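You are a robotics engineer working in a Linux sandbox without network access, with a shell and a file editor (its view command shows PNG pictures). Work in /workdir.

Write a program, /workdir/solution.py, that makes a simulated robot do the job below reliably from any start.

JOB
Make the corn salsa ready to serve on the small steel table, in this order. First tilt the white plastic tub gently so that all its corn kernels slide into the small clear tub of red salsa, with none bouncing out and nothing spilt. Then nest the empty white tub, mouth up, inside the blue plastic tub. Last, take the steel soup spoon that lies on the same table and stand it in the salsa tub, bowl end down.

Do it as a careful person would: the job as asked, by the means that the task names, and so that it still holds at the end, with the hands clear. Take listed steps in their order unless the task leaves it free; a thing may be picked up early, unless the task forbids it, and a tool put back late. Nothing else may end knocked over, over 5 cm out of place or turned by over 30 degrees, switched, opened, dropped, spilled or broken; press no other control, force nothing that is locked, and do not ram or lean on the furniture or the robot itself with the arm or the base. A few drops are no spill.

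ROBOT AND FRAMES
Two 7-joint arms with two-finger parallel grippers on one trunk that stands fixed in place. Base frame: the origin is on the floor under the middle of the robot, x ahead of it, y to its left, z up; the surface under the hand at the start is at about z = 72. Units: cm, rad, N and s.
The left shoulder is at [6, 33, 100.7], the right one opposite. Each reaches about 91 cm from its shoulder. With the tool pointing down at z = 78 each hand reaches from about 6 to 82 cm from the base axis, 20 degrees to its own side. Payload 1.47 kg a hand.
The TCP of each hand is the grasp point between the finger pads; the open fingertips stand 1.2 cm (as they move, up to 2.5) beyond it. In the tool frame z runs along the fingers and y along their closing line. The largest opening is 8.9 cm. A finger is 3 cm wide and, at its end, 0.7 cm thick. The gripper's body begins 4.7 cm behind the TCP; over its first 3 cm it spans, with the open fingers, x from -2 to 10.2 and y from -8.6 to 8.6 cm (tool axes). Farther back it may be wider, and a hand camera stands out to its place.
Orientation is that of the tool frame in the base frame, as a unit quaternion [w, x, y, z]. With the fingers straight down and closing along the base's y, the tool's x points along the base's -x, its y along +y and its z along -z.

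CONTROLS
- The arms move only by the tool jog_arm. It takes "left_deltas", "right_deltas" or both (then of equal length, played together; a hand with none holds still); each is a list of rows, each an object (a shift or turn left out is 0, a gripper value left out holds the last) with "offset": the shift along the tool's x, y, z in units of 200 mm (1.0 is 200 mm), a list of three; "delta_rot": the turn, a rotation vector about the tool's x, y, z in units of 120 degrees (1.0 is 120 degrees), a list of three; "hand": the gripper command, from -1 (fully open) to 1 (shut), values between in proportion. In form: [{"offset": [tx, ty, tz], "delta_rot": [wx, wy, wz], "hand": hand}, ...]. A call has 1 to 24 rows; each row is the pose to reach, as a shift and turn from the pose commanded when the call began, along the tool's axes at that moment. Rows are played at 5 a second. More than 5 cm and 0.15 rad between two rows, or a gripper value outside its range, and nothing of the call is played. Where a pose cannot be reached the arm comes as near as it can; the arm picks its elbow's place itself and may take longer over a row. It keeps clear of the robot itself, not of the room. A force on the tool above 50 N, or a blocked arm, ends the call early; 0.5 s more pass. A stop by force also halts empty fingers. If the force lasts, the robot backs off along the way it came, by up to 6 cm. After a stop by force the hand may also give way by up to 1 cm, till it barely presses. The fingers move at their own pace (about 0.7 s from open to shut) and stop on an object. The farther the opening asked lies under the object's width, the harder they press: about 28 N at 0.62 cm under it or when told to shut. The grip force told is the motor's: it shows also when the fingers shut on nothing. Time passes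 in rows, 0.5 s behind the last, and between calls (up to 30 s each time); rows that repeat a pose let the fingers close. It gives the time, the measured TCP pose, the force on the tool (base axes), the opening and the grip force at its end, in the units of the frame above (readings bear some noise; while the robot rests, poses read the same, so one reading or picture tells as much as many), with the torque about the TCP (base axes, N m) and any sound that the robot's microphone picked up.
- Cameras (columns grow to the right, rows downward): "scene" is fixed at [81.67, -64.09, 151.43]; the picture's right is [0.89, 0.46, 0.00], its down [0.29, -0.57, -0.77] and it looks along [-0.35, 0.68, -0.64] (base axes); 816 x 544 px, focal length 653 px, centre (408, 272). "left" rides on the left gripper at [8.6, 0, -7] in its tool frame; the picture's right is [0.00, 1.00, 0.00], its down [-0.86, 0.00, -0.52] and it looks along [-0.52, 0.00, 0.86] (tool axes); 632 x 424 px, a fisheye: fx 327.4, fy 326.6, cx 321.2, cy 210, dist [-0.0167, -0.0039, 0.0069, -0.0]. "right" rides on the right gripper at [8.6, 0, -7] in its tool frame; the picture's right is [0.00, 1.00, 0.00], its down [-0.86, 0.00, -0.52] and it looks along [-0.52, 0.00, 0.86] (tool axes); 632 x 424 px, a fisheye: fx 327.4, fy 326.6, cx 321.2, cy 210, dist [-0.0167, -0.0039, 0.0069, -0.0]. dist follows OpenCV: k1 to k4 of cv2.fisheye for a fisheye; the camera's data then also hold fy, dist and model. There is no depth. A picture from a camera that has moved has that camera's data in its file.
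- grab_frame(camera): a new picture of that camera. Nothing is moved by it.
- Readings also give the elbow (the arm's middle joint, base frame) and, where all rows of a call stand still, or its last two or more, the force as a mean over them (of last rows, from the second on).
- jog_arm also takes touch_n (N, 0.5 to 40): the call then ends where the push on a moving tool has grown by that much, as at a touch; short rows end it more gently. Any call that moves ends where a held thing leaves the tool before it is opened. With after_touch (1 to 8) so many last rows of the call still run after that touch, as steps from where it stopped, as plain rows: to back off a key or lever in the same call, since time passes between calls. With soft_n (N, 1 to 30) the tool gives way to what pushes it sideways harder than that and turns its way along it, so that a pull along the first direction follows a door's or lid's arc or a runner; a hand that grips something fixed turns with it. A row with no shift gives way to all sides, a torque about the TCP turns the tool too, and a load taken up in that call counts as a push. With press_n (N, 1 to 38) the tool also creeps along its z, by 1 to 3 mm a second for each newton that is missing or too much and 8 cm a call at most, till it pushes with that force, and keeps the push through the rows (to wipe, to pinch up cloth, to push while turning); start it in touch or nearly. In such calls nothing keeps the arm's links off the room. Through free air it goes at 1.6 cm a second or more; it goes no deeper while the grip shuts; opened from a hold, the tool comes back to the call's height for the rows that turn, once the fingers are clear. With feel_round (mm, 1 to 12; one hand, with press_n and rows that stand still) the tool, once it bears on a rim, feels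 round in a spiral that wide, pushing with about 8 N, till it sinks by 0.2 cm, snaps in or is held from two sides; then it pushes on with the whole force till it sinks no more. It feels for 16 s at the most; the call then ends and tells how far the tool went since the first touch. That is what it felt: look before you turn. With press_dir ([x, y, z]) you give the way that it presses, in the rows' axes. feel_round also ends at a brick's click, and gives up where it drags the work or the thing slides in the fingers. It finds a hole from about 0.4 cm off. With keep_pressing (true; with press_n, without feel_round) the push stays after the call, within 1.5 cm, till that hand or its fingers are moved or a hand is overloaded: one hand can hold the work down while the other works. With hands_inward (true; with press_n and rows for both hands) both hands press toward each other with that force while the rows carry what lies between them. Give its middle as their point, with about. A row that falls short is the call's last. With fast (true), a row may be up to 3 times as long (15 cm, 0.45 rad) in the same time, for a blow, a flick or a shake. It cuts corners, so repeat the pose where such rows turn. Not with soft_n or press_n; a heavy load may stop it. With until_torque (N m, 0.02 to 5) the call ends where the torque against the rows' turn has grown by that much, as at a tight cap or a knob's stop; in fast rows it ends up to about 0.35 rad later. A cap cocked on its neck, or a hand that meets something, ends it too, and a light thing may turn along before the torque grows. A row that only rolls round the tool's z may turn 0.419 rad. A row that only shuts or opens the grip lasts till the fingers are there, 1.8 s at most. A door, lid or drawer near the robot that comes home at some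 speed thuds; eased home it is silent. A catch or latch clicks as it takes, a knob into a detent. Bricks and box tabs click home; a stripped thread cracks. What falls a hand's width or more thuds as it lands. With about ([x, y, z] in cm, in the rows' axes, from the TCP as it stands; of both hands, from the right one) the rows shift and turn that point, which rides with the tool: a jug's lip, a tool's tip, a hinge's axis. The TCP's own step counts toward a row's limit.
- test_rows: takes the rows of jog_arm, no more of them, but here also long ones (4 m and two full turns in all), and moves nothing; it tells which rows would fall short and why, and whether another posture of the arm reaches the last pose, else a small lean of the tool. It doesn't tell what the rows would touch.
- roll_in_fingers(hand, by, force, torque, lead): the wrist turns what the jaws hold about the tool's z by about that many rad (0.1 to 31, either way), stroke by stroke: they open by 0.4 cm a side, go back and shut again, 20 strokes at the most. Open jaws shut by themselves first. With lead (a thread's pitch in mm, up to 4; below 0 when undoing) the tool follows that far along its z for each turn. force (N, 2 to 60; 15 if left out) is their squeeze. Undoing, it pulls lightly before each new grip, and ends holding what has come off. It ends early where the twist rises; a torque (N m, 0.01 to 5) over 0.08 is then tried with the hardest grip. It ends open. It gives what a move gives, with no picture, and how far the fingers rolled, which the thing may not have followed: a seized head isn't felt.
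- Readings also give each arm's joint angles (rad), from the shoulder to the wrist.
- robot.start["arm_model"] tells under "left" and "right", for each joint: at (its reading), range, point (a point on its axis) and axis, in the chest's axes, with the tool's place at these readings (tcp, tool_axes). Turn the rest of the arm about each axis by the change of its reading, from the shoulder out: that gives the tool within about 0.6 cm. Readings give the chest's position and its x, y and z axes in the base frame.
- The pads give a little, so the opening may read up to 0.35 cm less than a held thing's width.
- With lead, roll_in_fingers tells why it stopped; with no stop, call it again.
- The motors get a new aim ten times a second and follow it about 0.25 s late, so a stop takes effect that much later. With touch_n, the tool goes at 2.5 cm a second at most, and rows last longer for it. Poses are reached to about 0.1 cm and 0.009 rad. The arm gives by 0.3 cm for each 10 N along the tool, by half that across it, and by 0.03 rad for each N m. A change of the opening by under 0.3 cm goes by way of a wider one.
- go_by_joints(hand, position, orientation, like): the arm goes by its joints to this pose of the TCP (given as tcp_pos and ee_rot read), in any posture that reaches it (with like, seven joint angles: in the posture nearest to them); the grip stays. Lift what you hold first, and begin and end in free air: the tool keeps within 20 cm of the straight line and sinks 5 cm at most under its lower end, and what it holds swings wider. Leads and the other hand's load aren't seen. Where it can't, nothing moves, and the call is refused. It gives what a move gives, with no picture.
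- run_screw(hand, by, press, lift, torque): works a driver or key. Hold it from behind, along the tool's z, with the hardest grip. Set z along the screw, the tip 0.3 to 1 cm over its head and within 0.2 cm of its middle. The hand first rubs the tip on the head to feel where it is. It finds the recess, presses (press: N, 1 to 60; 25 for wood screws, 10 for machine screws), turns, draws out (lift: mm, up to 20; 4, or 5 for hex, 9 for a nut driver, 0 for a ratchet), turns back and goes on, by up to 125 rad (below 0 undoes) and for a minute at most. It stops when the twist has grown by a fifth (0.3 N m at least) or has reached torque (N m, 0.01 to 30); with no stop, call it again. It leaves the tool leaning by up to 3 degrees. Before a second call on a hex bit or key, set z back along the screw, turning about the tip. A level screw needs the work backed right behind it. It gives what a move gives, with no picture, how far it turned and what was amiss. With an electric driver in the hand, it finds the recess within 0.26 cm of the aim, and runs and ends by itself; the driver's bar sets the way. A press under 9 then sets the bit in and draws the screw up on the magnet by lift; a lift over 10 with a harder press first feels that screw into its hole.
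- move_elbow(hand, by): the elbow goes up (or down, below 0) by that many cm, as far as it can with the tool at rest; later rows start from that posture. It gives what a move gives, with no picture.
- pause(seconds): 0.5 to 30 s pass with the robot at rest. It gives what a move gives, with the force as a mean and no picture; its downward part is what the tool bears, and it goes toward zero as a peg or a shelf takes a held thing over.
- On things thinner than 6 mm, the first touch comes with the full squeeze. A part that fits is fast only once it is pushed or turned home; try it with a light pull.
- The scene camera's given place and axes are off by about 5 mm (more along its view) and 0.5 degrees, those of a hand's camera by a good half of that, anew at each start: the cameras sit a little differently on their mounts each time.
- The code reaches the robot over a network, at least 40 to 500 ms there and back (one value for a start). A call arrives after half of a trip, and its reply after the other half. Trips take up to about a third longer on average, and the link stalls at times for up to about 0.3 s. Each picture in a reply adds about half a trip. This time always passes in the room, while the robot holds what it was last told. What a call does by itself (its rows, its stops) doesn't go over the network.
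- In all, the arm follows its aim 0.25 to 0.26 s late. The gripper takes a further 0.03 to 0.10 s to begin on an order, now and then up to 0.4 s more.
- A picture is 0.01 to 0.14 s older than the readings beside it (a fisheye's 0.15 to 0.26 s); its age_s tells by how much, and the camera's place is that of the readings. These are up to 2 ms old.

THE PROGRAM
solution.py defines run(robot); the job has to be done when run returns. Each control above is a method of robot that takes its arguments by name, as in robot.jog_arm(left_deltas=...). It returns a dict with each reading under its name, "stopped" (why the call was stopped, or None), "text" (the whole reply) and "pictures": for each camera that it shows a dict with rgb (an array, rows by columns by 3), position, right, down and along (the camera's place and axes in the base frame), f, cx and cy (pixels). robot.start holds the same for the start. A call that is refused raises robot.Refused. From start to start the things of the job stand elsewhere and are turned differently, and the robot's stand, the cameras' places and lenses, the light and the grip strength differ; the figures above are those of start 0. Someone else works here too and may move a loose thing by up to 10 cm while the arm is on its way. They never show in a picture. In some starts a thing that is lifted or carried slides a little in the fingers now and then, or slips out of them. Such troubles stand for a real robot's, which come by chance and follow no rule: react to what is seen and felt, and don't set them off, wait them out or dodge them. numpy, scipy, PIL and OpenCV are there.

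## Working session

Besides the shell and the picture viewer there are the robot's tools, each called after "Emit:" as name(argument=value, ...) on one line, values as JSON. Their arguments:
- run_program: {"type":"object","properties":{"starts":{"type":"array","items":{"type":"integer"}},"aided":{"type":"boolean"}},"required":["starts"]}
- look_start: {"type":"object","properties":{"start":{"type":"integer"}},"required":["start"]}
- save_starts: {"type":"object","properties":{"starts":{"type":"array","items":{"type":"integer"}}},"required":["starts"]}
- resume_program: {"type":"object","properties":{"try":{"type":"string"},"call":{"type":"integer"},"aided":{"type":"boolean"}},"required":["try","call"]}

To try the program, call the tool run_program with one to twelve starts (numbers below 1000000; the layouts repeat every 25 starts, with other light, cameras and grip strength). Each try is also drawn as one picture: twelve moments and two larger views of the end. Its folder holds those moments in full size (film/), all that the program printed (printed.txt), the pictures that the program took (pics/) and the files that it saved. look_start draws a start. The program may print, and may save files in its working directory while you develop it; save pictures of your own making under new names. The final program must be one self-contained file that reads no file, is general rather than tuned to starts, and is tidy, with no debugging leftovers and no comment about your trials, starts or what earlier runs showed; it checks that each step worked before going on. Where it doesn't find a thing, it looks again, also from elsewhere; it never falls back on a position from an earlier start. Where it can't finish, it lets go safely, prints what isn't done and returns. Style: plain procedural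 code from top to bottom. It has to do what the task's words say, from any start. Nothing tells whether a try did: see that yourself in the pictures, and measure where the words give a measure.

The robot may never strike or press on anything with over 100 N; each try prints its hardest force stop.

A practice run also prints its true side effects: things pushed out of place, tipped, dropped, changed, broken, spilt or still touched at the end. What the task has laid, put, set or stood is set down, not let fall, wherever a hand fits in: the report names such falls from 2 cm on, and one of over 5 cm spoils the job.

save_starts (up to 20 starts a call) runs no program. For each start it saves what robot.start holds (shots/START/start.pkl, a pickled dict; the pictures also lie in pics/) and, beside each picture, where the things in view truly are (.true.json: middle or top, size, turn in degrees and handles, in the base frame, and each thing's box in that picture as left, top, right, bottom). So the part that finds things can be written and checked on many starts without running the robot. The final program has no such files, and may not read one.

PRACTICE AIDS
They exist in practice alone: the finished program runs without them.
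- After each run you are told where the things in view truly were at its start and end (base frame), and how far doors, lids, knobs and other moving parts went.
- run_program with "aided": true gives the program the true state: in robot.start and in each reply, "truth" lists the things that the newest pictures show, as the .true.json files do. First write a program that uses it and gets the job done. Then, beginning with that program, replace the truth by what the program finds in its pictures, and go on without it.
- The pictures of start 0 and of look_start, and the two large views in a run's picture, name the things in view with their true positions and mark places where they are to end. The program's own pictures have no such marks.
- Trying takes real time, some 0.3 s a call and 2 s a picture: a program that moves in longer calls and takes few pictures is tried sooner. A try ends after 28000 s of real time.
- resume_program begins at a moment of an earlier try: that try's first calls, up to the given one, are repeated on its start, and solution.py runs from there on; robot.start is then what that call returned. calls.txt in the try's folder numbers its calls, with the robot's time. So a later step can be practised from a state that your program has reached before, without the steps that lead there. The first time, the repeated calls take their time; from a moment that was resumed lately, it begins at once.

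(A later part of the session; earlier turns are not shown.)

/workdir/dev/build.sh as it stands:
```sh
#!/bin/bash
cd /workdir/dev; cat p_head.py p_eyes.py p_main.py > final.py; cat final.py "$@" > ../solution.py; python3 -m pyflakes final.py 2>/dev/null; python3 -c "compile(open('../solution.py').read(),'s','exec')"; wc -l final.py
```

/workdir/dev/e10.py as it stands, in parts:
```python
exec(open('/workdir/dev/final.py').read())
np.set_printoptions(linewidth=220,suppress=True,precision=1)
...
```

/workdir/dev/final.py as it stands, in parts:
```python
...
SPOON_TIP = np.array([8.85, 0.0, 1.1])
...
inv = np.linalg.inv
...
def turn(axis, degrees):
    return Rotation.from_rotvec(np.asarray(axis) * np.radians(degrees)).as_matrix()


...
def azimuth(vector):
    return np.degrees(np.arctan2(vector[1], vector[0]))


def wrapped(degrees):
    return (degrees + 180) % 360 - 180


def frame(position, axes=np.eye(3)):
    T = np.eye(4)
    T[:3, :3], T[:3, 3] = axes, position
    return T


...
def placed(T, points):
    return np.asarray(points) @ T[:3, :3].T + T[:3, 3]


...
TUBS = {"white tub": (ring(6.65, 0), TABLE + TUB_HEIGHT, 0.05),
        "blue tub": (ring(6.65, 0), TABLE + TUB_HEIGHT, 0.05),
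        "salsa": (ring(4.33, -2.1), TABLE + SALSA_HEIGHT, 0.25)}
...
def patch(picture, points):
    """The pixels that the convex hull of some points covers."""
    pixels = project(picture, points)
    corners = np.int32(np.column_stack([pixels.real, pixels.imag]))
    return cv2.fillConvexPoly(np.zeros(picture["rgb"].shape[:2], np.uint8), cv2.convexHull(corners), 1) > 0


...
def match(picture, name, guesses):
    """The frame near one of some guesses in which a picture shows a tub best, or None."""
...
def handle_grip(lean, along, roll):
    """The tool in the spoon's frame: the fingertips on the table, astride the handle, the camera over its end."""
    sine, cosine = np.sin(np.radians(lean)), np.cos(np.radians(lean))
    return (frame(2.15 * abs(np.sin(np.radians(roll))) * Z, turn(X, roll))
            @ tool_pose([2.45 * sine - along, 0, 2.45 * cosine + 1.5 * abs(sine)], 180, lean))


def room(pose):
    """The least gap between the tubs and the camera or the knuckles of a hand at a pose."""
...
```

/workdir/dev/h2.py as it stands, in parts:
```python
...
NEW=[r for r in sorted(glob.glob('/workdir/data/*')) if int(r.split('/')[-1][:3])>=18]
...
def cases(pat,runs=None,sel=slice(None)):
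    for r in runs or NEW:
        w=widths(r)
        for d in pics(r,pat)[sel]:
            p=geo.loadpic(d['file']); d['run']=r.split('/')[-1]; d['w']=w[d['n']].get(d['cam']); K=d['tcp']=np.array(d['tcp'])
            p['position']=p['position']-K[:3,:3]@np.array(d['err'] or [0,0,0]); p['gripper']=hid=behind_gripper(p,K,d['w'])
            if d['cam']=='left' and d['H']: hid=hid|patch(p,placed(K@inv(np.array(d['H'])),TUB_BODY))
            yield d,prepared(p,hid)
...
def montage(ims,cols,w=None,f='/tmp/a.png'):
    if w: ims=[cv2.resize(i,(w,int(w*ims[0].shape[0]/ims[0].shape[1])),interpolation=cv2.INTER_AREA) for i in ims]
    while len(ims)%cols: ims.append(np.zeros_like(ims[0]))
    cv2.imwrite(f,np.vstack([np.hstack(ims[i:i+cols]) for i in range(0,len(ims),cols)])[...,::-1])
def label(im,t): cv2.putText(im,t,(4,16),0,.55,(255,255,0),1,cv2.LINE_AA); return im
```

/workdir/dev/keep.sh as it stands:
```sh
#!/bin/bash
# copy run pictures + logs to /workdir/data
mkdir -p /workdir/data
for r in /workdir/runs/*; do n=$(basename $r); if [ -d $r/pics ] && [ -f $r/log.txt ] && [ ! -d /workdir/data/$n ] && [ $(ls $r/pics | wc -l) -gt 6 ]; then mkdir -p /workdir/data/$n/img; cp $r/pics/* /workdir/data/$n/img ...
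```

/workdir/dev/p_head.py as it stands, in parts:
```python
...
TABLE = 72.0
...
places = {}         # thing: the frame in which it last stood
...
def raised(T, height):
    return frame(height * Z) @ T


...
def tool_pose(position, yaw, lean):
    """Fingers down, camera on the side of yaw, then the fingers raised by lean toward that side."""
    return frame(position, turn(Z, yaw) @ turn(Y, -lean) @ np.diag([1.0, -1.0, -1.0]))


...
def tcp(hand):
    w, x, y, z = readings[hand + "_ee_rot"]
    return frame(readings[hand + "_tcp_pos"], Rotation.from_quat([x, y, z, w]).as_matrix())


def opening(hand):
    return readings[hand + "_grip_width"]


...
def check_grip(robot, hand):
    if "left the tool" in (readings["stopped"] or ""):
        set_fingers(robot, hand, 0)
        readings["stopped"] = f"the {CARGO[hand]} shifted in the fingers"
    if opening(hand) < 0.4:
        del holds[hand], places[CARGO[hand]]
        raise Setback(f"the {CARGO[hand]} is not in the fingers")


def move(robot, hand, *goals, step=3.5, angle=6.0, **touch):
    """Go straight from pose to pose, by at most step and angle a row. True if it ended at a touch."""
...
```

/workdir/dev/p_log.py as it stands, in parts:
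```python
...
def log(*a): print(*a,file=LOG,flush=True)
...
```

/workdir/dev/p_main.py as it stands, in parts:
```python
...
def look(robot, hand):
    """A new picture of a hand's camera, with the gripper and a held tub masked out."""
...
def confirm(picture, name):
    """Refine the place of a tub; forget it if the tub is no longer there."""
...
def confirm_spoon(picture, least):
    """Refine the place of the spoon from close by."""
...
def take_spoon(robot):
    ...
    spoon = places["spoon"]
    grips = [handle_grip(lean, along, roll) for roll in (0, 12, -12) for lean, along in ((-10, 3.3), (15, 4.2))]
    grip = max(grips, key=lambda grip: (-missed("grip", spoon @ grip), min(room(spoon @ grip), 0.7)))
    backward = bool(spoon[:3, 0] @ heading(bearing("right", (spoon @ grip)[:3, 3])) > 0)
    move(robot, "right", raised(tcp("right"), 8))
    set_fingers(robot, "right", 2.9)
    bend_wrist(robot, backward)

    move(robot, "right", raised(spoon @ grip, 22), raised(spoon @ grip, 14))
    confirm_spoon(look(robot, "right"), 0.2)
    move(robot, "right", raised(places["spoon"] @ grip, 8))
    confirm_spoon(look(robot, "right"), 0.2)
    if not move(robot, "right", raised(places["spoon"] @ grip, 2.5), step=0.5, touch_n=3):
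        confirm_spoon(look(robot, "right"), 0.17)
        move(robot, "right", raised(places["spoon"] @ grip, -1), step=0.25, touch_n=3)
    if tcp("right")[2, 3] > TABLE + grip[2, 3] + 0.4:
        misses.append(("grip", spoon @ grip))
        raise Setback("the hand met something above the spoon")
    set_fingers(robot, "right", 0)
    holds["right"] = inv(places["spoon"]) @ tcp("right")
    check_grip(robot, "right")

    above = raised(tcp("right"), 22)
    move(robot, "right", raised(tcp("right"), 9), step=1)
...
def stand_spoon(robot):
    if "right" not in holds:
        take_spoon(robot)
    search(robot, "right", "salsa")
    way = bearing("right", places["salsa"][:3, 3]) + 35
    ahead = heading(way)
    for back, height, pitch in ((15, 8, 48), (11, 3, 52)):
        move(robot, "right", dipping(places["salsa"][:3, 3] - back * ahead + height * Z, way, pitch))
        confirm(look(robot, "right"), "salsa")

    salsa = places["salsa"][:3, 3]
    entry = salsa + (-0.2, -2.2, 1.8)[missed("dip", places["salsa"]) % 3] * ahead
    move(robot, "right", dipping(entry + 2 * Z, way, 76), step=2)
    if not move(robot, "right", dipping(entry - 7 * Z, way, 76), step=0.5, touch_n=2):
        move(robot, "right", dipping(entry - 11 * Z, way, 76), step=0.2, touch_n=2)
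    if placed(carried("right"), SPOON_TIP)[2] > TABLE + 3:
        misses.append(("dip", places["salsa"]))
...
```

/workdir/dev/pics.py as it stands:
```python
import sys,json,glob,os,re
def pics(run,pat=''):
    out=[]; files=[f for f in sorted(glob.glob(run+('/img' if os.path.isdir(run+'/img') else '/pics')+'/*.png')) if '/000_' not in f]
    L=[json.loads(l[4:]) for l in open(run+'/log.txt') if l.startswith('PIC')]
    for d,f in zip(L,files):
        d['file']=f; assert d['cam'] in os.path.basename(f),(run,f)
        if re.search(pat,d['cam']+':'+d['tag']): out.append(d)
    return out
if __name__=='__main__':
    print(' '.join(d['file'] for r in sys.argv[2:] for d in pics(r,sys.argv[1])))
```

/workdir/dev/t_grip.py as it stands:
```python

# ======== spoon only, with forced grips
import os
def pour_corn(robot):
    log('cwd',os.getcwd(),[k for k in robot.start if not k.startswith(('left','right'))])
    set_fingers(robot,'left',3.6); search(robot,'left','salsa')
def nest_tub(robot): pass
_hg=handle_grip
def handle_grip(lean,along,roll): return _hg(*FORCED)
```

View /tmp/a.png

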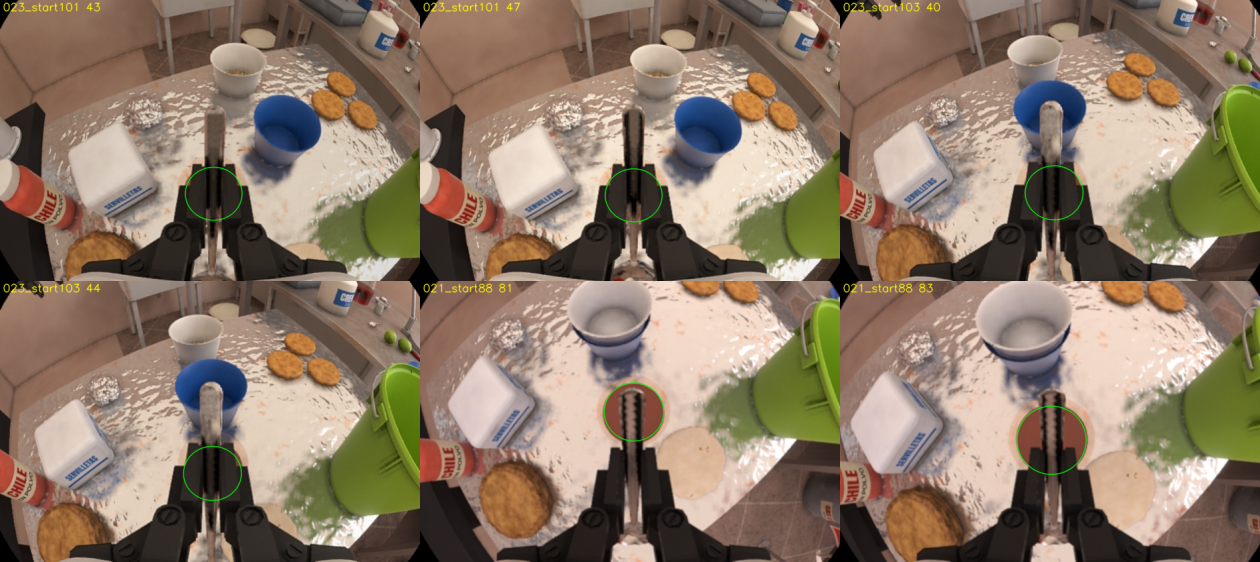

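```bash
cd /workdir; python3 - <<'EOF'
import glob,re
for r in sorted(glob.glob('data/0[12]*')):
    if int(r[5:8])<18: continue
    out={'left':[],'right':[]}
    for l in open(r+'/log.txt'):
        m=re.match(r'\d+ (jog|go_) (left|right) .*? w ([\d.]+)',l)
        if m and float(m[3])<2:
            w=float(m[3])
            if not out[m[2]] or out[m[2]][-1]!=w: out[m[2]].append(w)
    print(r[5:],out['left'],out['right'])
EOF
cat > dev/e11.py <<'EOF'
exec(open('/workdir/dev/h2.py').read())
ims=[]
for d,p in cases('right:stand_spoon$',['/workdir/data/023_start101']):
    if d['w']<2 : ims.append(label(cv2.resize(p['rgb'][130:424,220:420],None,fx=1.2,fy=1.2),f"{d['n']} {d['w']}")); print(d['n'],d['truth'].get('soup spoon'),(np.array(d['tcp'])@inv(np.array(d['H'])))[:3,3].round(1))
montage(ims,5)
EOF
python3 dev/e11.py
```

```text
018_start75 [0.92, 0.88] [1.04]
018_start76 [0.95, 0.88, 0.79, 0.77, 0.75] [1.04, 0.99]
019_start77 [0.96, 0.93, 0.98, 0.89] [1.05]
019_start78 [0.95, 0.91] [1.04]
019_start79 [0.96, 0.93] [1.05]
019_start80 [0.96, 0.87] [1.03]
019_start81 [0.9] [1.03]
019_start82 [0.91] [1.07]
020_start83 [0.97, 0.91] [1.06]
020_start84 [0.94, 0.92] [1.04]
020_start85 [0.91, 0.84, 0.86, 0.83, 0.79, 0.74] [1.03, 0.0, 1.05]
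020_start86 [0.96, 0.9] [1.02]
020_start87 [0.92, 0.87] [1.01]
020_start88 [0.99, 0.96, 0.92, 0.9, 0.84, 0.79, 0.78, 0.71, 0.66] []
020_start89 [0.99, 0.93, 1.0] [1.02]
021_start113 [0.93, 0.91] [1.03]
021_start138 [0.99, 0.95] [1.03]
021_start88 [1.02, 0.97, 0.93, 0.88, 0.8, 0.76] [1.04]
022_start100 [] []
022_start101 [] []
022_start102 [] []
022_start103 [] []
023_start101 [] [1.0, 0.93, 1.0, 0.32]
023_start102 [] [0.98, 1.04, 0.94, 0.87, 1.0]
023_start103 [] [1.0, 1.02, 1.01]
023_start109 [] [1.02, 0.95, 0.99]
43 [[[54.4, -9.0, 96.4], 52, -115.0]] [54.7 -8.5 96.1]
47 [[[54.6, -8.2, 96.2], 58, -113.0]] [54.6 -8.1 96.1]
51 [[[55.0, -7.9, 96.1], 60, -113.0]] [54.8 -8.1 96. ]
109 [[[54.0, -8.7, 96.5], 52, -119.0]] [54.5 -8.1 96.1]
```

View /tmp/a.png

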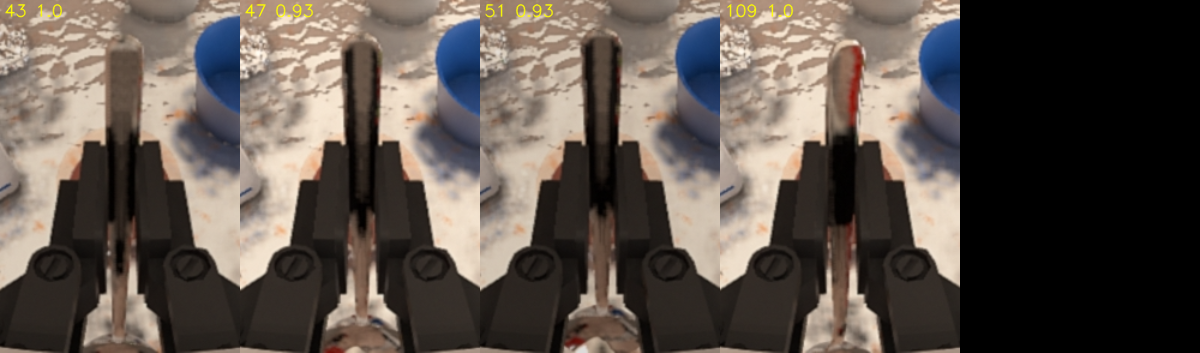

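```bash
cd /workdir; cat > dev/e12.py <<'EOF'
exec(open('/workdir/dev/h2.py').read())
for r in NEW:
    out=[]
    for d in pics(r,'right:stand_spoon$'):
        if d['H'] and 'soup spoon' in d['truth']:
            S=np.array(d['tcp'])@inv(np.array(d['H'])); c,t,y=d['truth']['soup spoon'][0]
            pitch=-np.degrees(np.arcsin(S[2,0])); e=S[:3,:3].T@(c-S[:3,3])
            out.append('%s dt%.0f dy%.0f'%(e.round(1),t-pitch,wrapped(y-azimuth(S[:3,0]))))
    if out: print(r.split('/')[-1],*out[:4],sep=' | ')
EOF
python3 dev/e12.py
```

```text
018_start75 | [ 0. -0.  1.] dt0 dy0 | [0.  0.  0.9] dt-0 dy0
018_start76 | [-0.2  0.2  0.4] dt8 dy-0 | [-0.3  0.2  0.4] dt7 dy1
019_start77 | [ 0.2 -0.1  0.9] dt0 dy-1 | [ 0.3 -0.1  0.9] dt0 dy-1
019_start78 | [ 0.3 -0.   0.9] dt0 dy-1 | [ 0.3 -0.1  0.9] dt0 dy-0
019_start79 | [0.  0.  0.7] dt3 dy0 | [-0.   0.   0.8] dt2 dy0
019_start80 | [-0.   0.2  1. ] dt5 dy4 | [-0.   0.2  0.9] dt5 dy5
019_start81 | [-0.2 -0.   0.9] dt0 dy-1 | [-0.1 -0.   0.9] dt-0 dy-1
019_start82 | [ 0.4 -0.   0.9] dt-0 dy-0 | [0.3 0.  0.9] dt-0 dy-0
020_start83 | [-0.   0.1  0.9] dt0 dy-0 | [-0.1  0.1  0.9] dt-0 dy-1 | [-0.   0.1  0.9] dt0 dy-1
020_start84 | [-0.1 -0.   0.9] dt0 dy-0 | [-0.  -0.   0.9] dt0 dy-0 | [-0.1  0.   0.8] dt-0 dy-0
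020_start85 | [0.2 0.  0.9] dt-0 dy-1 | [0.2 0.  1. ] dt0 dy-1 | [ 0.1 -0.   1.2] dt-3 dy-3
020_start86 | [0.1 0.  1. ] dt4 dy3 | [0.  0.  0.9] dt3 dy4 | [0.1 0.  1. ] dt1 dy8
020_start87 | [ 0.2 -0.1  0.9] dt2 dy-3 | [ 0.1 -0.   0.9] dt2 dy-4 | [ 0.1 -0.   1.1] dt-0 dy-8
020_start89 | [ 0.2 -0.   1. ] dt0 dy-0 | [0.1 0.  0.9] dt-0 dy-1 | [0.1 0.  1. ] dt-1 dy-1
021_start113 | [-0.1 -0.   1. ] dt0 dy-0 | [-0.1 -0.   0.9] dt-0 dy-0 | [-0.1 -0.1  1. ] dt-1 dy-0
021_start138 | [ 0.  -0.   0.9] dt0 dy0 | [ 0.  -0.   0.9] dt0 dy1 | [-0.   0.   1.1] dt-2 dy2
021_start88 | [ 0.3 -0.   1. ] dt-0 dy1 | [0.3 0.  0.9] dt0 dy0 | [ 0.3 -0.   1. ] dt-1 dy-0
023_start101 | [ 0.2 -0.   0.6] dt4 dy-2 | [-0.  -0.   0.1] dt10 dy0 | [-0.3  0.1 -0.1] dt12 dy0 | [ 0.2 -0.2  0.8] dt4 dy-6
023_start102 | [ 0.2 -0.   1. ] dt-0 dy-0 | [ 0.2 -0.1  0.9] dt0 dy-1 | [ 0.2 -0.   0.9] dt-0 dy-1 | [ 0.1 -0.1  0.4] dt6 dy0
023_start103 | [ 0.2 -0.   0.9] dt-0 dy-1 | [0.1 0.1 0.9] dt0 dy-1 | [0.2 0.  1. ] dt0 dy-1 | [ 0.1 -0.   0.9] dt0 dy0
023_start109 | [ 0.1 -0.1  0.9] dt-0 dy-1 | [ 0.1 -0.1  0.9] dt0 dy-0 | [ 0.1 -0.   0.9] dt0 dy-1 | [-0.5 -0.1  0.9] dt0 dy-2
```

```bash
cd /workdir/dev; python3 - <<'EOF'
s=open('p_main.py').read()
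old=s[s.index('    for back, height, pitch in ((15, 8, 48)'):s.index('        confirm(look(robot, "right"), "salsa")')]
s=s.replace(old,'''    for back, height in ((8.5, 18), (5, 13.5)):
        move(robot, "right", tool_pose(places["salsa"][:3, 3] - back * ahead + height * Z, way, 40))
''')
old=s[s.index('    move(robot, "right", raised(spoon @ grip, 22), raised(spoon @ grip, 14))'):s.index('    if tcp("right")[2, 3] > TABLE + grip[2, 3] + 0.4:')]
s=s.replace(old,'''    move(robot, "right", raised(spoon @ grip, 22), raised(spoon @ grip, 14))
    for least, height, step in ((0.2, 8, 0.5), (0.2, 2.5, 0.5), (0.17, -1, 0.25)):
        confirm_spoon(look(robot, "right"), least)
        if move(robot, "right", raised(places["spoon"] @ grip, height), step=step, touch_n=3):
            break
''')
open('p_main.py','w').write(s)
s=open('p_head.py').read()
s=s.replace("if opening(hand) < 0.4:","if opening(hand) < 0.17:")
open('p_head.py','w').write(s)
EOF
cat > t_arg.py <<'EOF'
N=int(os.getcwd().split('start')[1])
FORCED={101:(15,4.2,0),109:(15,4.2,0),102:(15,4.2,12),103:(-10,3.3,12),104:(-10,3.3,-12),106:(15,4.2,-12)}[N]
EOF
./build.sh p_log.py t_grip.py t_arg.py
```

```text
789 final.py
```

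Emit:
run_program(starts=[101,109,102,103,104,106], aided=true)

```text
start 101: the program ran to its end; ended at 671 s after 299 calls; force stops 0; side effects: none; picture: runs/024_start101/film.png
truly, at the start (base frame, cm): plastic tub middle [75.7, 25.8, 76.5], turned -175.0 degrees; salsa tub middle [57.7, -0.8, 77.1], turned -164.0 degrees; plastic tub middle [75.8, 5.5, 76.5], turned -150.0 degrees; soup spoon middle [48.7, -27.6, 72.9], turned -51.0 degrees; tostada middle [34.4, -7.1, 76.5], turned 30.0 degrees; tostada middle [34.8, -7.0, 75.8], turned -20.0 degrees; tostada middle [34.3, -6.6, 75.1], turned -70.0 degrees; tostada middle [34.8, -7.0, 74.4], turned -120.0 degrees; tostada middle [34.2, -7.1, 73.7], turned -170.0 degrees; tostada middle [34.9, -6.8, 73.0], turned 140.0 degrees; sealed chilli powder jar middle [26.0, 8.0, 81.5], turned 90.0 degrees; tostada middle [34.1, -6.9, 72.3], turned 90.0 degrees; sealed napkin pack middle [42.0, 10.5, 77.0], turned 102.0 degrees
truly, at the end (base frame, cm): plastic tub middle [75.7, 25.8, 76.5], turned -175.0 degrees; salsa tub middle [57.7, -0.8, 77.1], turned -164.0 degrees; plastic tub middle [75.8, 5.5, 76.5], turned -150.0 degrees; soup spoon middle [58.7, 2.8, 80.7], turned -141.0 degrees; sealed napkin pack middle [42.0, 10.5, 77.0], turned 102.0 degrees; tostada middle [34.4, -7.1, 76.5], turned 30.0 degrees; tostada middle [34.8, -7.0, 75.8], turned -20.0 degrees; tostada middle [34.3, -6.6, 75.1], turned -70.0 degrees; sealed chilli powder jar middle [26.0, 8.0, 81.5], turned 90.0 degrees; tostada middle [34.8, -7.0, 74.4], turned -120.0 degrees; tostada middle [34.9, -6.8, 73.0], turned 140.0 degrees; foil ball middle [51.0, 25.0, 74.3], turned 120.0 degrees; tortilla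 middle [66.3, -20.7, 72.2]
truly, parts that move: bucket handle turns from 93 (shut) to -93 (open) degrees: 93 at the start, 93 to 93 on the way, 93 at the end
stand_spoon: the spoon is not where it was seen
stand_spoon: the spoon is not in the fingers
stand_spoon: the spoon does not show standing in the salsa
stand_spoon: the right hand fell short
stand_spoon: the right hand fell short
stand_spoon: the right hand fell short
stand_spoon: the spoon is not where it was seen
stand_spoon: the right hand fell short
stand_spoon: the right hand fell short
Not done: standing the spoon in the salsa.

start 109: the program ran to its end; ended at 115 s after 59 calls; force stops 0; side effects: none; picture: runs/024_start109/film.png
truly, at the start (base frame, cm): plastic tub middle [85.1, 21.1, 76.5], turned 76.0 degrees; salsa tub middle [55.4, -12.7, 77.1], turned -164.0 degrees; plastic tub middle [73.6, -3.4, 76.5], turned -12.0 degrees; soup spoon middle [48.3, -28.6, 72.9], turned -179.0 degrees; tostada middle [34.5, -12.1, 76.5], turned 30.0 degrees; tostada middle [34.8, -12.0, 75.8], turned -20.0 degrees; tostada middle [34.3, -11.6, 75.1], turned -70.0 degrees; tostada middle [34.8, -12.0, 74.4], turned -120.0 degrees; sealed chilli powder jar middle [26.0, 3.0, 81.5], turned 90.0 degrees; tostada middle [34.2, -12.1, 73.7], turned -170.0 degrees; tostada middle [34.9, -11.8, 73.0], turned 140.0 degrees; tostada middle [34.1, -11.9, 72.3], turned 90.0 degrees; sealed napkin pack middle [42.0, 5.5, 77.0], turned 102.0 degrees
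truly, at the end (base frame, cm): plastic tub middle [85.1, 21.1, 76.5], turned 76.0 degrees; salsa tub middle [55.4, -12.7, 77.1], turned -164.0 degrees; plastic tub middle [73.6, -3.4, 76.5], turned -12.0 degrees; soup spoon middle [57.3, -9.6, 80.3], turned -125.0 degrees; tostada middle [34.5, -12.1, 76.5], turned 30.0 degrees; tostada middle [34.8, -12.0, 75.8], turned -20.0 degrees; tostada middle [34.3, -11.6, 75.1], turned -70.0 degrees; tostada middle [34.8, -12.0, 74.4], turned -120.0 degrees; tostada middle [34.2, -12.1, 73.7], turned -170.0 degrees; tostada middle [34.9, -11.8, 73.0], turned 140.0 degrees; tortilla middle [66.3, -25.7, 72.2]; foil ball middle [51.0, 20.0, 74.3], turned 120.0 degrees; tostada middle [34.1, -11.9, 72.3], turned 90.0 degrees; sealed napkin pack middle [42.0, 5.5, 77.0], turned 102.0 degrees; sealed chilli powder jar middle [26.0, 3.0, 81.5], turned 90.0 degrees
stand_spoon: the salsa does not show round the spoon
The corn is in the salsa, the white tub is in the blue one, and the spoon stands in the salsa.

start 102: the program ran to its end; ended at 252 s after 113 calls; force stops 0; side effects: none; picture: runs/024_start102/film.png
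truly, at the start (base frame, cm): plastic tub middle [90.5, 26.0, 76.5], turned -179.0 degrees; salsa tub middle [52.5, -20.6, 77.1], turned -176.0 degrees; plastic tub middle [68.0, 10.8, 76.5], turned -119.0 degrees; soup spoon middle [31.3, -26.3, 72.9], turned 39.0 degrees; tostada middle [34.4, -7.1, 76.5], turned 30.0 degrees; tostada middle [34.8, -7.0, 75.8], turned -20.0 degrees; tostada middle [34.3, -6.6, 75.1], turned -70.0 degrees; sealed chilli powder jar middle [26.0, 8.0, 81.5], turned 90.0 degrees; tostada middle [34.8, -7.0, 74.4], turned -120.0 degrees
truly, at the end (base frame, cm): plastic tub middle [90.5, 26.0, 76.5], turned -179.0 degrees; salsa tub middle [52.5, -20.6, 77.1], turned -176.0 degrees; plastic tub middle [68.0, 10.8, 76.5], turned -119.0 degrees; soup spoon middle [55.1, -17.4, 80.7], turned -125.0 degrees; foil ball middle [51.0, 25.0, 74.3], turned 120.0 degrees; tostada middle [34.4, -7.1, 76.5], turned 30.0 degrees; tostada middle [34.8, -7.0, 75.8], turned -20.0 degrees; tostada middle [34.3, -6.6, 75.1], turned -70.0 degrees; tostada middle [34.8, -7.0, 74.4], turned -120.0 degrees; tortilla middle [66.3, -20.7, 72.2]; tostada middle [34.2, -7.1, 73.7], turned -170.0 degrees; tostada middle [34.9, -6.8, 73.0], turned 140.0 degrees; sealed napkin pack middle [42.0, 10.5, 77.0], turned 102.0 degrees; tostada middle [34.1, -6.9, 72.3], turned 90.0 degrees; sealed chilli powder jar middle [26.0, 8.0, 81.5], turned 90.0 degrees
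stand_spoon: the salsa does not show round the spoon
stand_spoon: the salsa does not show round the spoon
stand_spoon: the salsa does not show round the spoon
The corn is in the salsa, the white tub is in the blue one, and the spoon stands in the salsa.

start 103: the program ran to its end; ended at 161 s after 71 calls; force stops 0; side effects: none; picture: runs/024_start103/film.png
truly, at the start (base frame, cm): plastic tub middle [82.6, 29.8, 76.5], turned 130.0 degrees; salsa tub middle [69.6, -2.0, 77.1], turned 3.0 degrees; plastic tub middle [77.0, 12.0, 76.5], turned 90.0 degrees; soup spoon middle [43.7, -22.0, 72.9], turned 146.0 degrees; sealed chilli powder jar middle [31.0, 13.0, 81.5], turned 90.0 degrees; sealed napkin pack middle [47.0, 15.5, 77.0], turned 102.0 degrees; tostada middle [39.4, -2.1, 76.5], turned 30.0 degrees; tostada middle [39.8, -2.0, 75.8], turned -20.0 degrees; tostada middle [39.3, -1.6, 75.1], turned -70.0 degrees
truly, at the end (base frame, cm): plastic tub middle [82.6, 29.8, 76.5], turned 130.0 degrees; salsa tub middle [69.6, -2.0, 77.1], turned 3.0 degrees; plastic tub middle [77.0, 12.0, 76.5], turned 90.0 degrees; soup spoon middle [70.9, 0.2, 79.7], turned -125.0 degrees; tortilla middle [71.3, -15.7, 72.2]; foil ball middle [56.0, 30.0, 74.3], turned 120.0 degrees; sealed napkin pack middle [47.0, 15.5, 77.0], turned 102.0 degrees; tostada middle [39.4, -2.1, 76.5], turned 30.0 degrees; tostada middle [39.8, -2.0, 75.8], turned -20.0 degrees; tostada middle [39.3, -1.6, 75.1], turned -70.0 degrees; tostada middle [39.8, -2.0, 74.4], turned -120.0 degrees; green bucket middle [97.0, -19.0, 83.5], turned 140.0 degrees; tostada middle [39.2, -2.1, 73.7], turned -170.0 degrees; tostada middle [39.9, -1.8, 73.0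], turned 140.0 degrees; sealed chilli powder jar middle [31.0, 13.0, 81.5], turned 90.0 degrees; bucket handle middle [104.3, -10.2, 92.4], turned to 93.0 degrees (shut 93.0, open -93.0)
truly, parts that move: bucket handle turns from 93 (shut) to -93 (open) degrees: 93 at the start, 93 to 93 on the way, 93 at the end
stand_spoon: the spoon is not in the fingers
The corn is in the salsa, the white tub is in the blue one, and the spoon stands in the salsa.

start 104: the program ran to its end; ended at 527 s after 226 calls; force stops 1, the hardest at 50 N; side effects: none; picture: runs/024_start104/film.png
truly, at the start (base frame, cm): plastic tub middle [75.6, 26.8, 76.5], turned -137.0 degrees; salsa tub middle [52.5, -6.6, 77.1], turned 90.0 degrees; plastic tub middle [75.5, 2.9, 76.5], turned -104.0 degrees; soup spoon middle [44.8, -22.2, 72.9], turned -3.0 degrees; tostada middle [34.4, -7.1, 76.5], turned 30.0 degrees; tostada middle [34.8, -7.0, 75.8], turned -20.0 degrees; tostada middle [34.3, -6.6, 75.1], turned -70.0 degrees; tostada middle [34.8, -7.0, 74.4], turned -120.0 degrees; tostada middle [34.2, -7.1, 73.7], turned -170.0 degrees; sealed chilli powder jar middle [26.0, 8.0, 81.5], turned 90.0 degrees; tostada middle [34.9, -6.8, 73.0], turned 140.0 degrees; tostada middle [34.1, -6.9, 72.3], turned 90.0 degrees
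truly, at the end (base frame, cm): plastic tub middle [75.6, 26.8, 76.5], turned -137.0 degrees; salsa tub middle [52.4, -6.4, 77.1], turned 90.0 degrees; plastic tub middle [75.5, 2.9, 76.5], turned -104.0 degrees; soup spoon middle [54.3, -14.1, 72.9], turned -150.0 degrees; tortilla middle [66.3, -20.7, 72.2]; foil ball middle [51.0, 25.0, 74.3], turned 120.0 degrees; tostada middle [34.4, -7.1, 76.5], turned 30.0 degrees; tostada middle [34.8, -7.0, 75.8], turned -20.0 degrees; tostada middle [34.3, -6.6, 75.1], turned -70.0 degrees; tostada middle [34.8, -7.0, 74.4], turned -120.0 degrees; tostada middle [34.9, -6.8, 73.0], turned 140.0 degrees; sealed napkin pack middle [42.0, 10.5, 77.0], turned 102.0 degrees; green bucket middle [92.0, -24.0, 83.5], turned 140.0 degrees; bucket handle middle [99.3, -15.2, 92.4], turned to 93.0 degrees (shut 93.0, open -93.0); sealed chilli powder jar middle [26.0, 8.0, 81.5], turned 90.0 degrees
truly, parts that move: bucket handle turns from 93 (shut) to -93 (open) degrees: 93 at the start, 93 to 93 on the way, 93 at the end
stand_spoon: the spoon is not in the fingers
stand_spoon: the spoon is not in the fingers
stand_spoon: the spoon is not in the fingers
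stand_spoon: the spoon is not in the fingers
stand_spoon: the spoon is not in the fingers
stand_spoon: the spoon is not in the fingers
stand_spoon: the hand met something above the spoon
stand_spoon: the hand met something above the spoon
stand_spoon: the hand met something above the spoon
Not done: standing the spoon in the salsa.

start 106: the program ran to its end; ended at 404 s after 188 calls; force stops 0; side effects: none; picture: runs/024_start106/film.png
truly, at the start (base frame, cm): plastic tub middle [73.9, 28.2, 76.5], turned 17.0 degrees; salsa tub middle [55.6, -6.8, 77.1], turned -52.0 degrees; plastic tub middle [79.7, 10.0, 76.5], turned 93.0 degrees; soup spoon middle [45.3, -23.2, 72.9], turned 179.0 degrees; sealed napkin pack middle [42.0, 10.5, 77.0], turned 102.0 degrees; sealed chilli powder jar middle [26.0, 8.0, 81.5], turned 90.0 degrees; foil ball middle [51.0, 25.0, 74.3], turned 120.0 degrees; tostada middle [34.4, -7.1, 76.5], turned 30.0 degrees; tostada middle [34.8, -7.0, 75.8], turned -20.0 degrees
truly, at the end (base frame, cm): plastic tub middle [73.9, 28.2, 76.5], turned 17.0 degrees; salsa tub middle [55.6, -6.8, 77.1], turned -52.0 degrees; plastic tub middle [79.7, 10.0, 76.5], turned 93.0 degrees; soup spoon middle [36.2, -23.1, 72.9], turned -167.0 degrees; tostada middle [34.4, -7.1, 76.5], turned 30.0 degrees; tostada middle [34.8, -7.0, 75.8], turned -20.0 degrees; tostada middle [34.3, -6.6, 75.1], turned -70.0 degrees; tostada middle [34.8, -7.0, 74.4], turned -120.0 degrees; tostada middle [34.2, -7.1, 73.7], turned -170.0 degrees; tostada middle [34.9, -6.8, 73.0], turned 140.0 degrees; foil ball middle [51.0, 25.0, 74.3], turned 120.0 degrees; tostada middle [34.1, -6.9, 72.3], turned 90.0 degrees;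 sealed napkin pack middle [42.0, 10.5, 77.0], turned 102.0 degrees; tortilla middle [66.3, -20.7, 72.2]; sealed chilli powder jar middle [26.0, 8.0, 81.5], turned 90.0 degrees
stand_spoon: the salsa does not show round the spoon
stand_spoon: the salsa does not show round the spoon
stand_spoon: the salsa does not show round the spoon
stand_spoon: the salsa does not show round the spoon
stand_spoon: the salsa does not show round the spoon
stand_spoon: the salsa does not show round the spoon
stand_spoon: the spoon is not where it was seen
stand_spoon: the salsa does not show round the spoon
stand_spoon: the salsa does not show round the spoon
Not done: standing the spoon in the salsa.
```

```bash
cd /workdir; dev/keep.sh; for r in 104 103 101; do echo == $r; grep -v "^PIC" runs/024_start$r/log.txt | awk '($1+0>0 && $9+0<1.2 && $3=="right") || /limit/ || /heard/ || /fell/' | sed 's/ q [^F]*F/ F/' | cut -c1-150 | head -14; done; cat > dev/e11.py <<'EOF'
exec(open('/workdir/dev/h2.py').read())
ims=[]
L=[(d,p) for d,p in cases('right:stand_spoon$',['/workdir/data/024_start101'])]
for d,p in L[-4:]: ims.append(label(p['rgb'].copy(),f"101 {d['n']} {d['w']}")); print(d['truth'].get('soup spoon'))
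L=[(d,p) for d,p in cases('right:stand_spoon$',['/workdir/data/024_start106'])]
for d,p in L[2:3]: ims.append(label(p['rgb'].copy(),f"106 {d['n']} {d['w']}"))
L=[(d,p) for d,p in cases('right:stand_spoon$',['/workdir/data/021_start88'])]
for d,p in L[2:3]: ims.append(label(p['rgb'].copy(),f"88 {d['n']} {d['w']}"))
montage(ims,3,420)
EOF
python3 dev/e11.py; grep -A200 "^PIC.*stand_spoon\"" runs/024_start101/log.txt | grep "likeness" | sed -n '1,200p' | grep "82.2" 
```

```text
== 104
38 jog right 88.8 [41.04, -21.19, 75.18] w 0.02 F [-0.4, 1.0, 3.0] take_spoon<stand_spoon 
63 jog right 146.7 [41.37, -21.52, 75.27] w 0.0 F [0.0, 0.7, 1.0] take_spoon<stand_spoon stopped in row 4 (right hand): the held thing left the tool; 
64 jog right 148.4 [41.38, -21.52, 75.28] w 0.0 F [-0.6, -0.8, 0.9] check_grip<take_spoon<stand_spoon 
89 jog right 207.2 [41.47, -21.51, 75.19] w 0.0 F [-0.3, 0.8, 1.8] take_spoon<stand_spoon stopped in row 2 (right hand): the force on the tool passed 
114 jog right 264.9 [41.8, -22.7, 75.43] w 0.35 F [-0.6, -0.5, 7.4] take_spoon<stand_spoon 
115 jog right 266.4 [41.74, -22.72, 77.15] w 0.0 F [0.1, -0.8, -0.6] take_spoon<stand_spoon stopped in row 4 (right hand): the held thing left the too
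116 jog right 268.0 [41.72, -22.73, 77.12] w 0.0 F [0.4, -0.1, -1.6] check_grip<take_spoon<stand_spoon 
141 jog right 326.7 [41.54, -22.5, 75.25] w 0.01 F [-0.5, 0.5, 4.8] take_spoon<stand_spoon 
166 jog right 385.3 [41.73, -22.74, 75.04] w 1.03 F [0.1, -0.5, 0.2] take_spoon<stand_spoon 
167 jog right 388.3 [41.77, -22.54, 83.98] w 0.99 F [0.0, -0.1, -0.9] take_spoon<stand_spoon 
168 jog right 390.8 [41.78, -22.86, 97.22] w 0.99 F [0.5, -0.2, -0.3] take_spoon<stand_spoon 
169 jog right 394.4 [41.64, -22.8, 96.88] w 0.99 F [0.9, 0.0, -0.6] take_spoon<stand_spoon 
170 jog right 398.2 [48.79, -14.41, 99.87] w 0.0 F [-0.2, 0.0, 0.8] stand_spoon stopped in row 15 (right hand): the held thing left the tool; the comm
171 jog right 399.8 [48.79, -14.42, 99.87] w 0.0 F [0.8, -0.1, 0.5] check_grip<stand_spoon 
== 103
36 jog right 81.2 [47.14, -23.58, 75.27] w 0.0 F [0.2, 0.6, 4.9] take_spoon<stand_spoon 
57 jog right 128.9 [47.18, -23.76, 75.07] w 1.04 F [0.1, 0.0, 0.5] take_spoon<stand_spoon 
58 jog right 131.9 [47.07, -23.76, 84.07] w 1.0 F [0.4, -0.3, -0.4] take_spoon<stand_spoon 
59 jog right 134.4 [47.29, -23.66, 97.06] w 1.0 F [1.4, 0.6, -0.7] take_spoon<stand_spoon 
60 jog right 139.7 [65.56, -9.51, 100.16] w 1.0 F [1.2, -0.6, -0.9] stand_spoon 
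62 jog right 142.1 [67.29, -6.06, 95.66] w 1.0 F [-0.1, 0.8, -0.8] stand_spoon 
64 jog right 145.0 [69.44, -0.56, 96.9] w 1.0 F [-0.1, -0.5, -1.2] stand_spoon 
65 jog right 149.5 [69.59, -0.64, 87.95] w 1.0 F [-1.0, -0.4, -0.8] stand_spoon 
66 jog right 153.7 [69.52, -0.62, 85.36] w 1.0 F [0.0, -0.5, 0.1] stand_spoon stopped in row 16 (right hand): the force on the tool changed by as much
== 101
60 jog right 136.1 [37.17, -21.87, 74.83] w 0.98 F [0.4, -0.4, 0.9] take_spoon<stand_spoon 
61 jog right 139.0 [37.2, -21.89, 83.82] w 0.0 F [0.5, 0.1, 0.0] take_spoon<stand_spoon stopped in row 11 (right hand): the held thing left the tool; 
62 jog right 140.5 [37.2, -21.89, 83.81] w 0.0 F [0.4, -0.2, 0.9] check_grip<take_spoon<stand_spoon 
87 jog right 196.9 [36.91, -20.58, 74.81] w 1.02 F [0.2, 0.0, 0.1] take_spoon<stand_spoon 
88 jog right 199.8 [36.74, -20.54, 83.78] w 1.02 F [0.3, 0.2, 0.3] take_spoon<stand_spoon 
89 jog right 202.1 [37.04, -20.79, 96.82] w 1.02 F [-0.3, 0.0, -0.3] take_spoon<stand_spoon 
90 jog right 204.0 [36.97, -20.56, 96.79] w 1.02 F [-0.8, -0.4, -0.1] take_spoon<stand_spoon 
91 jog right 207.8 [54.43, -8.7, 100.28] w 1.02 F [-0.1, 0.3, -0.5] stand_spoon 
93 jog right 209.7 [55.67, -5.07, 95.63] w 1.02 F [0.3, 0.3, -0.2] stand_spoon 
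95 jog right 213.0 [58.28, 0.42, 96.66] w 0.34 F [-0.5, -0.1, -0.5] stand_spoon 
96 jog right 217.4 [58.16, 0.54, 87.64] w 0.34 F [0.6, -0.4, -0.3] stand_spoon 
97 jog right 221.1 [58.13, 0.62, 85.21] w 0.34 F [-0.3, -0.6, 0.4] stand_spoon stopped in row 15 (right hand): the force on the tool changed by as muc
[[[58.2, 1.8, 81.0], 100, -149.0]]
[[[58.7, 2.8, 80.7], 98, -141.0]]
[[[58.7, 2.8, 80.7], 98, -141.0]]
[[[58.7, 2.8, 80.7], 98, -141.0]]
```

View /tmp/a.png

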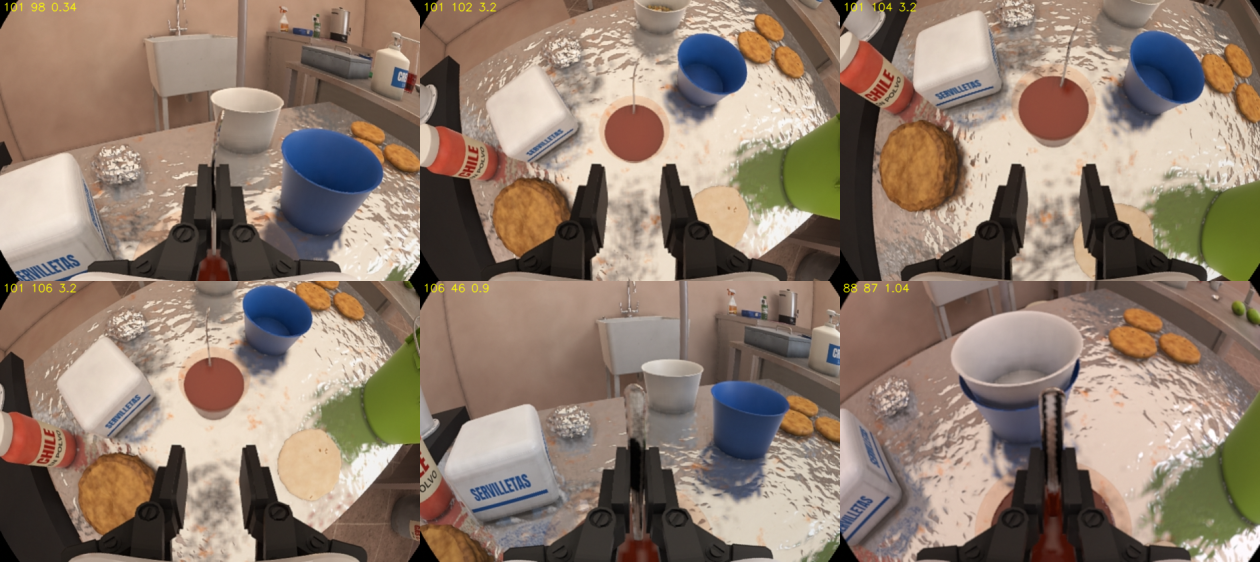

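```bash
cd /workdir; cat > dev/e13.py <<'EOF'
exec(open('/workdir/dev/final.py').read())
rng=np.random.default_rng(1)
G={'std':handle_grip(-10,3.3,0),'l15':handle_grip(15,4.2,0),'l5':handle_grip(5,3.8,0),'l25':handle_grip(25,4.6,0),'far':handle_grip(-10,5.3,0),'neck':handle_grip(-5,0,0)}
for k in list(G):
    for s in (0.5,-0.5): G[k+str(s)]=frame(s*Y)@G[k]
for gap in (1,2.5):
  R=[]
  while len(R)<4000:
    sp=frame([rng.uniform(31,49),rng.uniform(-35,-22),72],turn(Z,rng.uniform(-50,50)+180*rng.integers(2)))
    sa=np.array([rng.uniform(52,70),rng.uniform(-23,-1),82.2])
    l=abs(placed(inv(sp),sa)[:2])-[8.85,2.25]
    if np.hypot(*np.maximum(l,0))-4.9<gap: continue
    places['salsa']=frame(sa)
    R.append([room(sp@g) for g in G.values()])
  R=np.array(R); ok=R>0.4; n=list(G)
  f=lambda *ks:'%.2f%%'%(100*(~ok[:,[n.index(k) for k in ks]].any(axis=1)).mean())
  print(gap,'std',f('std'),'+shift',f('std','std0.5','std-0.5'),'+l5',f('std','l5'),'+l15',f('std','l15'),'+l15+shift',f('std','std0.5','std-0.5','l15','l150.5','l15-0.5'),'+l25',f('std','l15','l25'),'+far',f('std','l15','far'),'+neck',f('std','l15','neck'),'all',f(*n))
EOF
python3 dev/e13.py
```

```text
1 std 2.33% +shift 2.10% +l5 1.57% +l15 0.22% +l15+shift 0.18% +l25 0.20% +far 0.20% +neck 0.20% all 0.15%
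2.5 std 1.32% +shift 1.12% +l5 0.73% +l15 0.10% +l15+shift 0.07% +l25 0.10% +far 0.07% +neck 0.07% all 0.05%
```

```bash
cd /workdir; grep -v "^PIC\|likeness" runs/024_start101/log.txt | sed -n '/^10[6-9] /,/^14[5-9] /p' | sed 's/F \[[^]]*\]//' | cut -c1-140 | head -24; cat > dev/e14.py <<'EOF'
exec(open('/workdir/dev/h2.py').read())
def reds(p,T):
    red, green, blue = np.moveaxis(cv2.GaussianBlur(p["shades"], (0, 0), 1.5), 2, 0)
    r=(red - green - 0.6 * (green - blue))[patch(p,placed(T,TUBS['salsa'][0]))]
    return [(r>t).sum() for t in (.23,.3,.4)]
pos=[];neg=[]
for d,p in cases('right:stand_spoon$'):
    if d['H'] and 'salsa' in d['places']:
        S=d['tcp']@inv(np.array(d['H']))
        if placed(S,SPOON_TIP)[2]<76: pos.append(reds(p,np.array(d['places']['salsa']))); last=inv(d['tcp'])@np.array(d['places']['salsa'])
print(np.array(pos).T)
for d,p in cases('right:take_spoon<stand_spoon$',NEW[:18],slice(0,3)):
    neg.append(reds(p,d['tcp']@last))
print(np.sort(np.array(neg).T,axis=1)[:,-8:])
EOF
python3 dev/e14.py
```

```text
107 jog right 234.6 [50.09, -12.29, 99.01] w 3.2 q [2.0, -0.6, -1.5, 2.0, 2.8, -0.5, 2.7] elb [18, -45, 125]  back_off<put_back 
108 jog right 240.2 [48.0, -29.89, 107.89] w 3.2 q [1.6, -0.8, -0.8, 2.3, 1.9, -1.1, 1.2] elb [11, -51, 123]  bend_wrist<take_spoon<stand_sp
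109 jog right 241.3 [48.12, -30.05, 107.99] w 3.2 q [1.6, -0.8, -0.8, 2.3, 1.9, -1.1, 1.2] elb [11, -52, 124]  bend_wrist<take_spoon<stand_s
110 go_ right 244.4 [48.01, -30.03, 107.94] w 3.2 q [-0.3, -0.7, 0.3, 2.7, 0.5, 0.4, -0.4] elb [-9, -27, 126]  change_posture<bend_wrist<tak
111 jog right 246.5 [48.02, -30.02, 107.97] w 8.89 q [-0.3, -0.7, 0.3, 2.7, 0.5, 0.4, -0.4] elb [-9, -27, 125]  search_spoon<take_spoon<stan
112 jog right 248.8 [44.05, -19.87, 94.07] w 8.89 q [-0.4, -0.5, 0.8, 2.5, 0.4, 0.7, 0.1] elb [-2, -25, 129]  search_spoon<take_spoon<stand_
114 jog right 250.8 [41.86, -27.23, 89.95] w 8.89 q [-0.3, -0.6, 0.6, 2.9, 0.5, 0.4, -0.2] elb [-6, -27, 127]  search_spoon<take_spoon<stand
116 jog right 254.3 [38.06, -31.92, 92.0] w 8.89 q [-0.0, -0.6, -0.1, 2.8, 0.4, 0.8, -1.4] elb [-7, -33, 128]  search_spoon<take_spoon<stand
118 jog right 259.2 [37.94, -22.0, 93.96] w 8.89 q [-0.6, -0.9, 1.0, 2.6, 0.5, 1.0, 0.8] elb [-10, -18, 120]  search_spoon<take_spoon<stand_
120 jog right 264.5 [66.03, -16.92, 101.91] w 8.89 q [-2.0, -0.5, 2.1, 1.6, 0.4, 1.1, 0.0] elb [17, -20, 125]  search_spoon<take_spoon<stand
122 jog right 266.6 [63.83, -24.0, 98.07] w 8.89 q [-1.8, -0.3, 1.9, 2.0, 0.3, 0.6, -0.1] elb [14, -25, 128]  search_spoon<take_spoon<stand_
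124 jog right 270.0 [60.18, -29.04, 100.05] w 8.89 q [-2.1, -0.1, 2.0, 2.0, 0.6, 1.0, -1.3] elb [13, -30, 129]  search_spoon<take_spoon<stan
126 jog right 274.9 [59.99, -19.07, 101.97] w 8.89 q [-2.0, -0.2, 2.3, 1.8, -0.2, 1.1, 1.2] elb [14, -26, 129]  search_spoon<take_spoon<stan
128 jog right 280.1 [57.8, 8.02, 104.01] w 8.89 q [-2.1, -0.6, 2.6, 1.2, 0.1, 1.2, 0.6] elb [17, -17, 123]  search_spoon<take_spoon<stand_sp
130 jog right 282.1 [56.24, 1.03, 100.06] w 8.89 q [-1.9, -0.3, 2.5, 1.8, -0.2, 0.8, 0.8] elb [12, -23, 128]  search_spoon<take_spoon<stand_
132 jog right 285.6 [51.96, -3.84, 101.96] w 8.89 q [-1.9, 0.1, 2.4, 2.1, 0.2, 0.7, -0.6] elb [10, -32, 130]  search_spoon<take_spoon<stand_
134 jog right 290.4 [52.17, 5.93, 103.96] w 8.89 q [-1.9, -0.5, 2.5, 1.3, -0.1, 1.4, 1.5] elb [14, -17, 124]  search_spoon<take_spoon<stand_
136 jog right 294.6 [52.25, 5.89, 112.09] w 8.89 q [-2.0, -0.6, 2.6, 0.9, -0.0, 1.7, 1.4] elb [17, -16, 122]  take_spoon<stand_spoon 
137 jog right 296.5 [52.25, 5.89, 112.06] w 2.95 q [-2.0, -0.6, 2.6, 0.9, -0.0, 1.7, 1.4] elb [17, -16, 122]  take_spoon<stand_spoon 
138 jog right 299.8 [47.85, -30.04, 107.89] w 2.95 q [-2.1, 1.1, 2.4, 2.6, -1.2, 0.9, 0.8] elb [-2, -55, 119]  bend_wrist<take_spoon<stand_s
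139 go_ right 310.7 [47.99, -30.01, 108.05] w 2.95 q [0.8, -0.4, -0.4, 2.2, 2.5, -0.7, 0.6] elb [2, -40, 129]  change_posture<bend_wrist<tak
140 jog right 314.6 [47.62, 2.6, 99.98] w 2.95 q [0.7, 1.0, 0.2, 0.5, 2.8, -1.6, -0.5] elb [25, -14, 113]  take_spoon<stand_spoon 
141 jog right 318.6 [48.01, -29.91, 107.93] w 2.95 q [0.4, -0.4, -0.2, 2.1, 2.9, -0.6, 0.3] elb [1, -36, 130]  bend_wrist<take_spoon<stand_s
142 go_ right 322.1 [48.01, -29.99, 107.93] w 2.95 q [-0.3, -0.8, 0.3, 2.7, 0.5, 0.4, -0.4] elb [-10, -27, 126]  change_posture<bend_wrist<t
[[5914 5682 5459 5449 6642 5684 6305 5284 5794 1630 1940 1926 1936 2096 5316 2106 2143 2139 2057 2059 2044 2086 2070 2346 2348]
 [5144 4666 4779 4742 5814 5015 5586 4322 5185 1501 1555 1546 1519 1786 4906 1847 1853 1888 1715 1779 1732 1805 1789 1912 1920]
 [3479 3354 3619 3500 4409 3709 3929 3141 3729 1353 1044 1060 1076 1354 3216 1482 1481 1512 1350 1369 1340 1427 1394 1485 1491]]
[[ 161  211  266  292  321  329  367 1242]
 [  26   36   43   53   98  121  160  891]
 [   0    0   12   16   16   60   77  747]]
```

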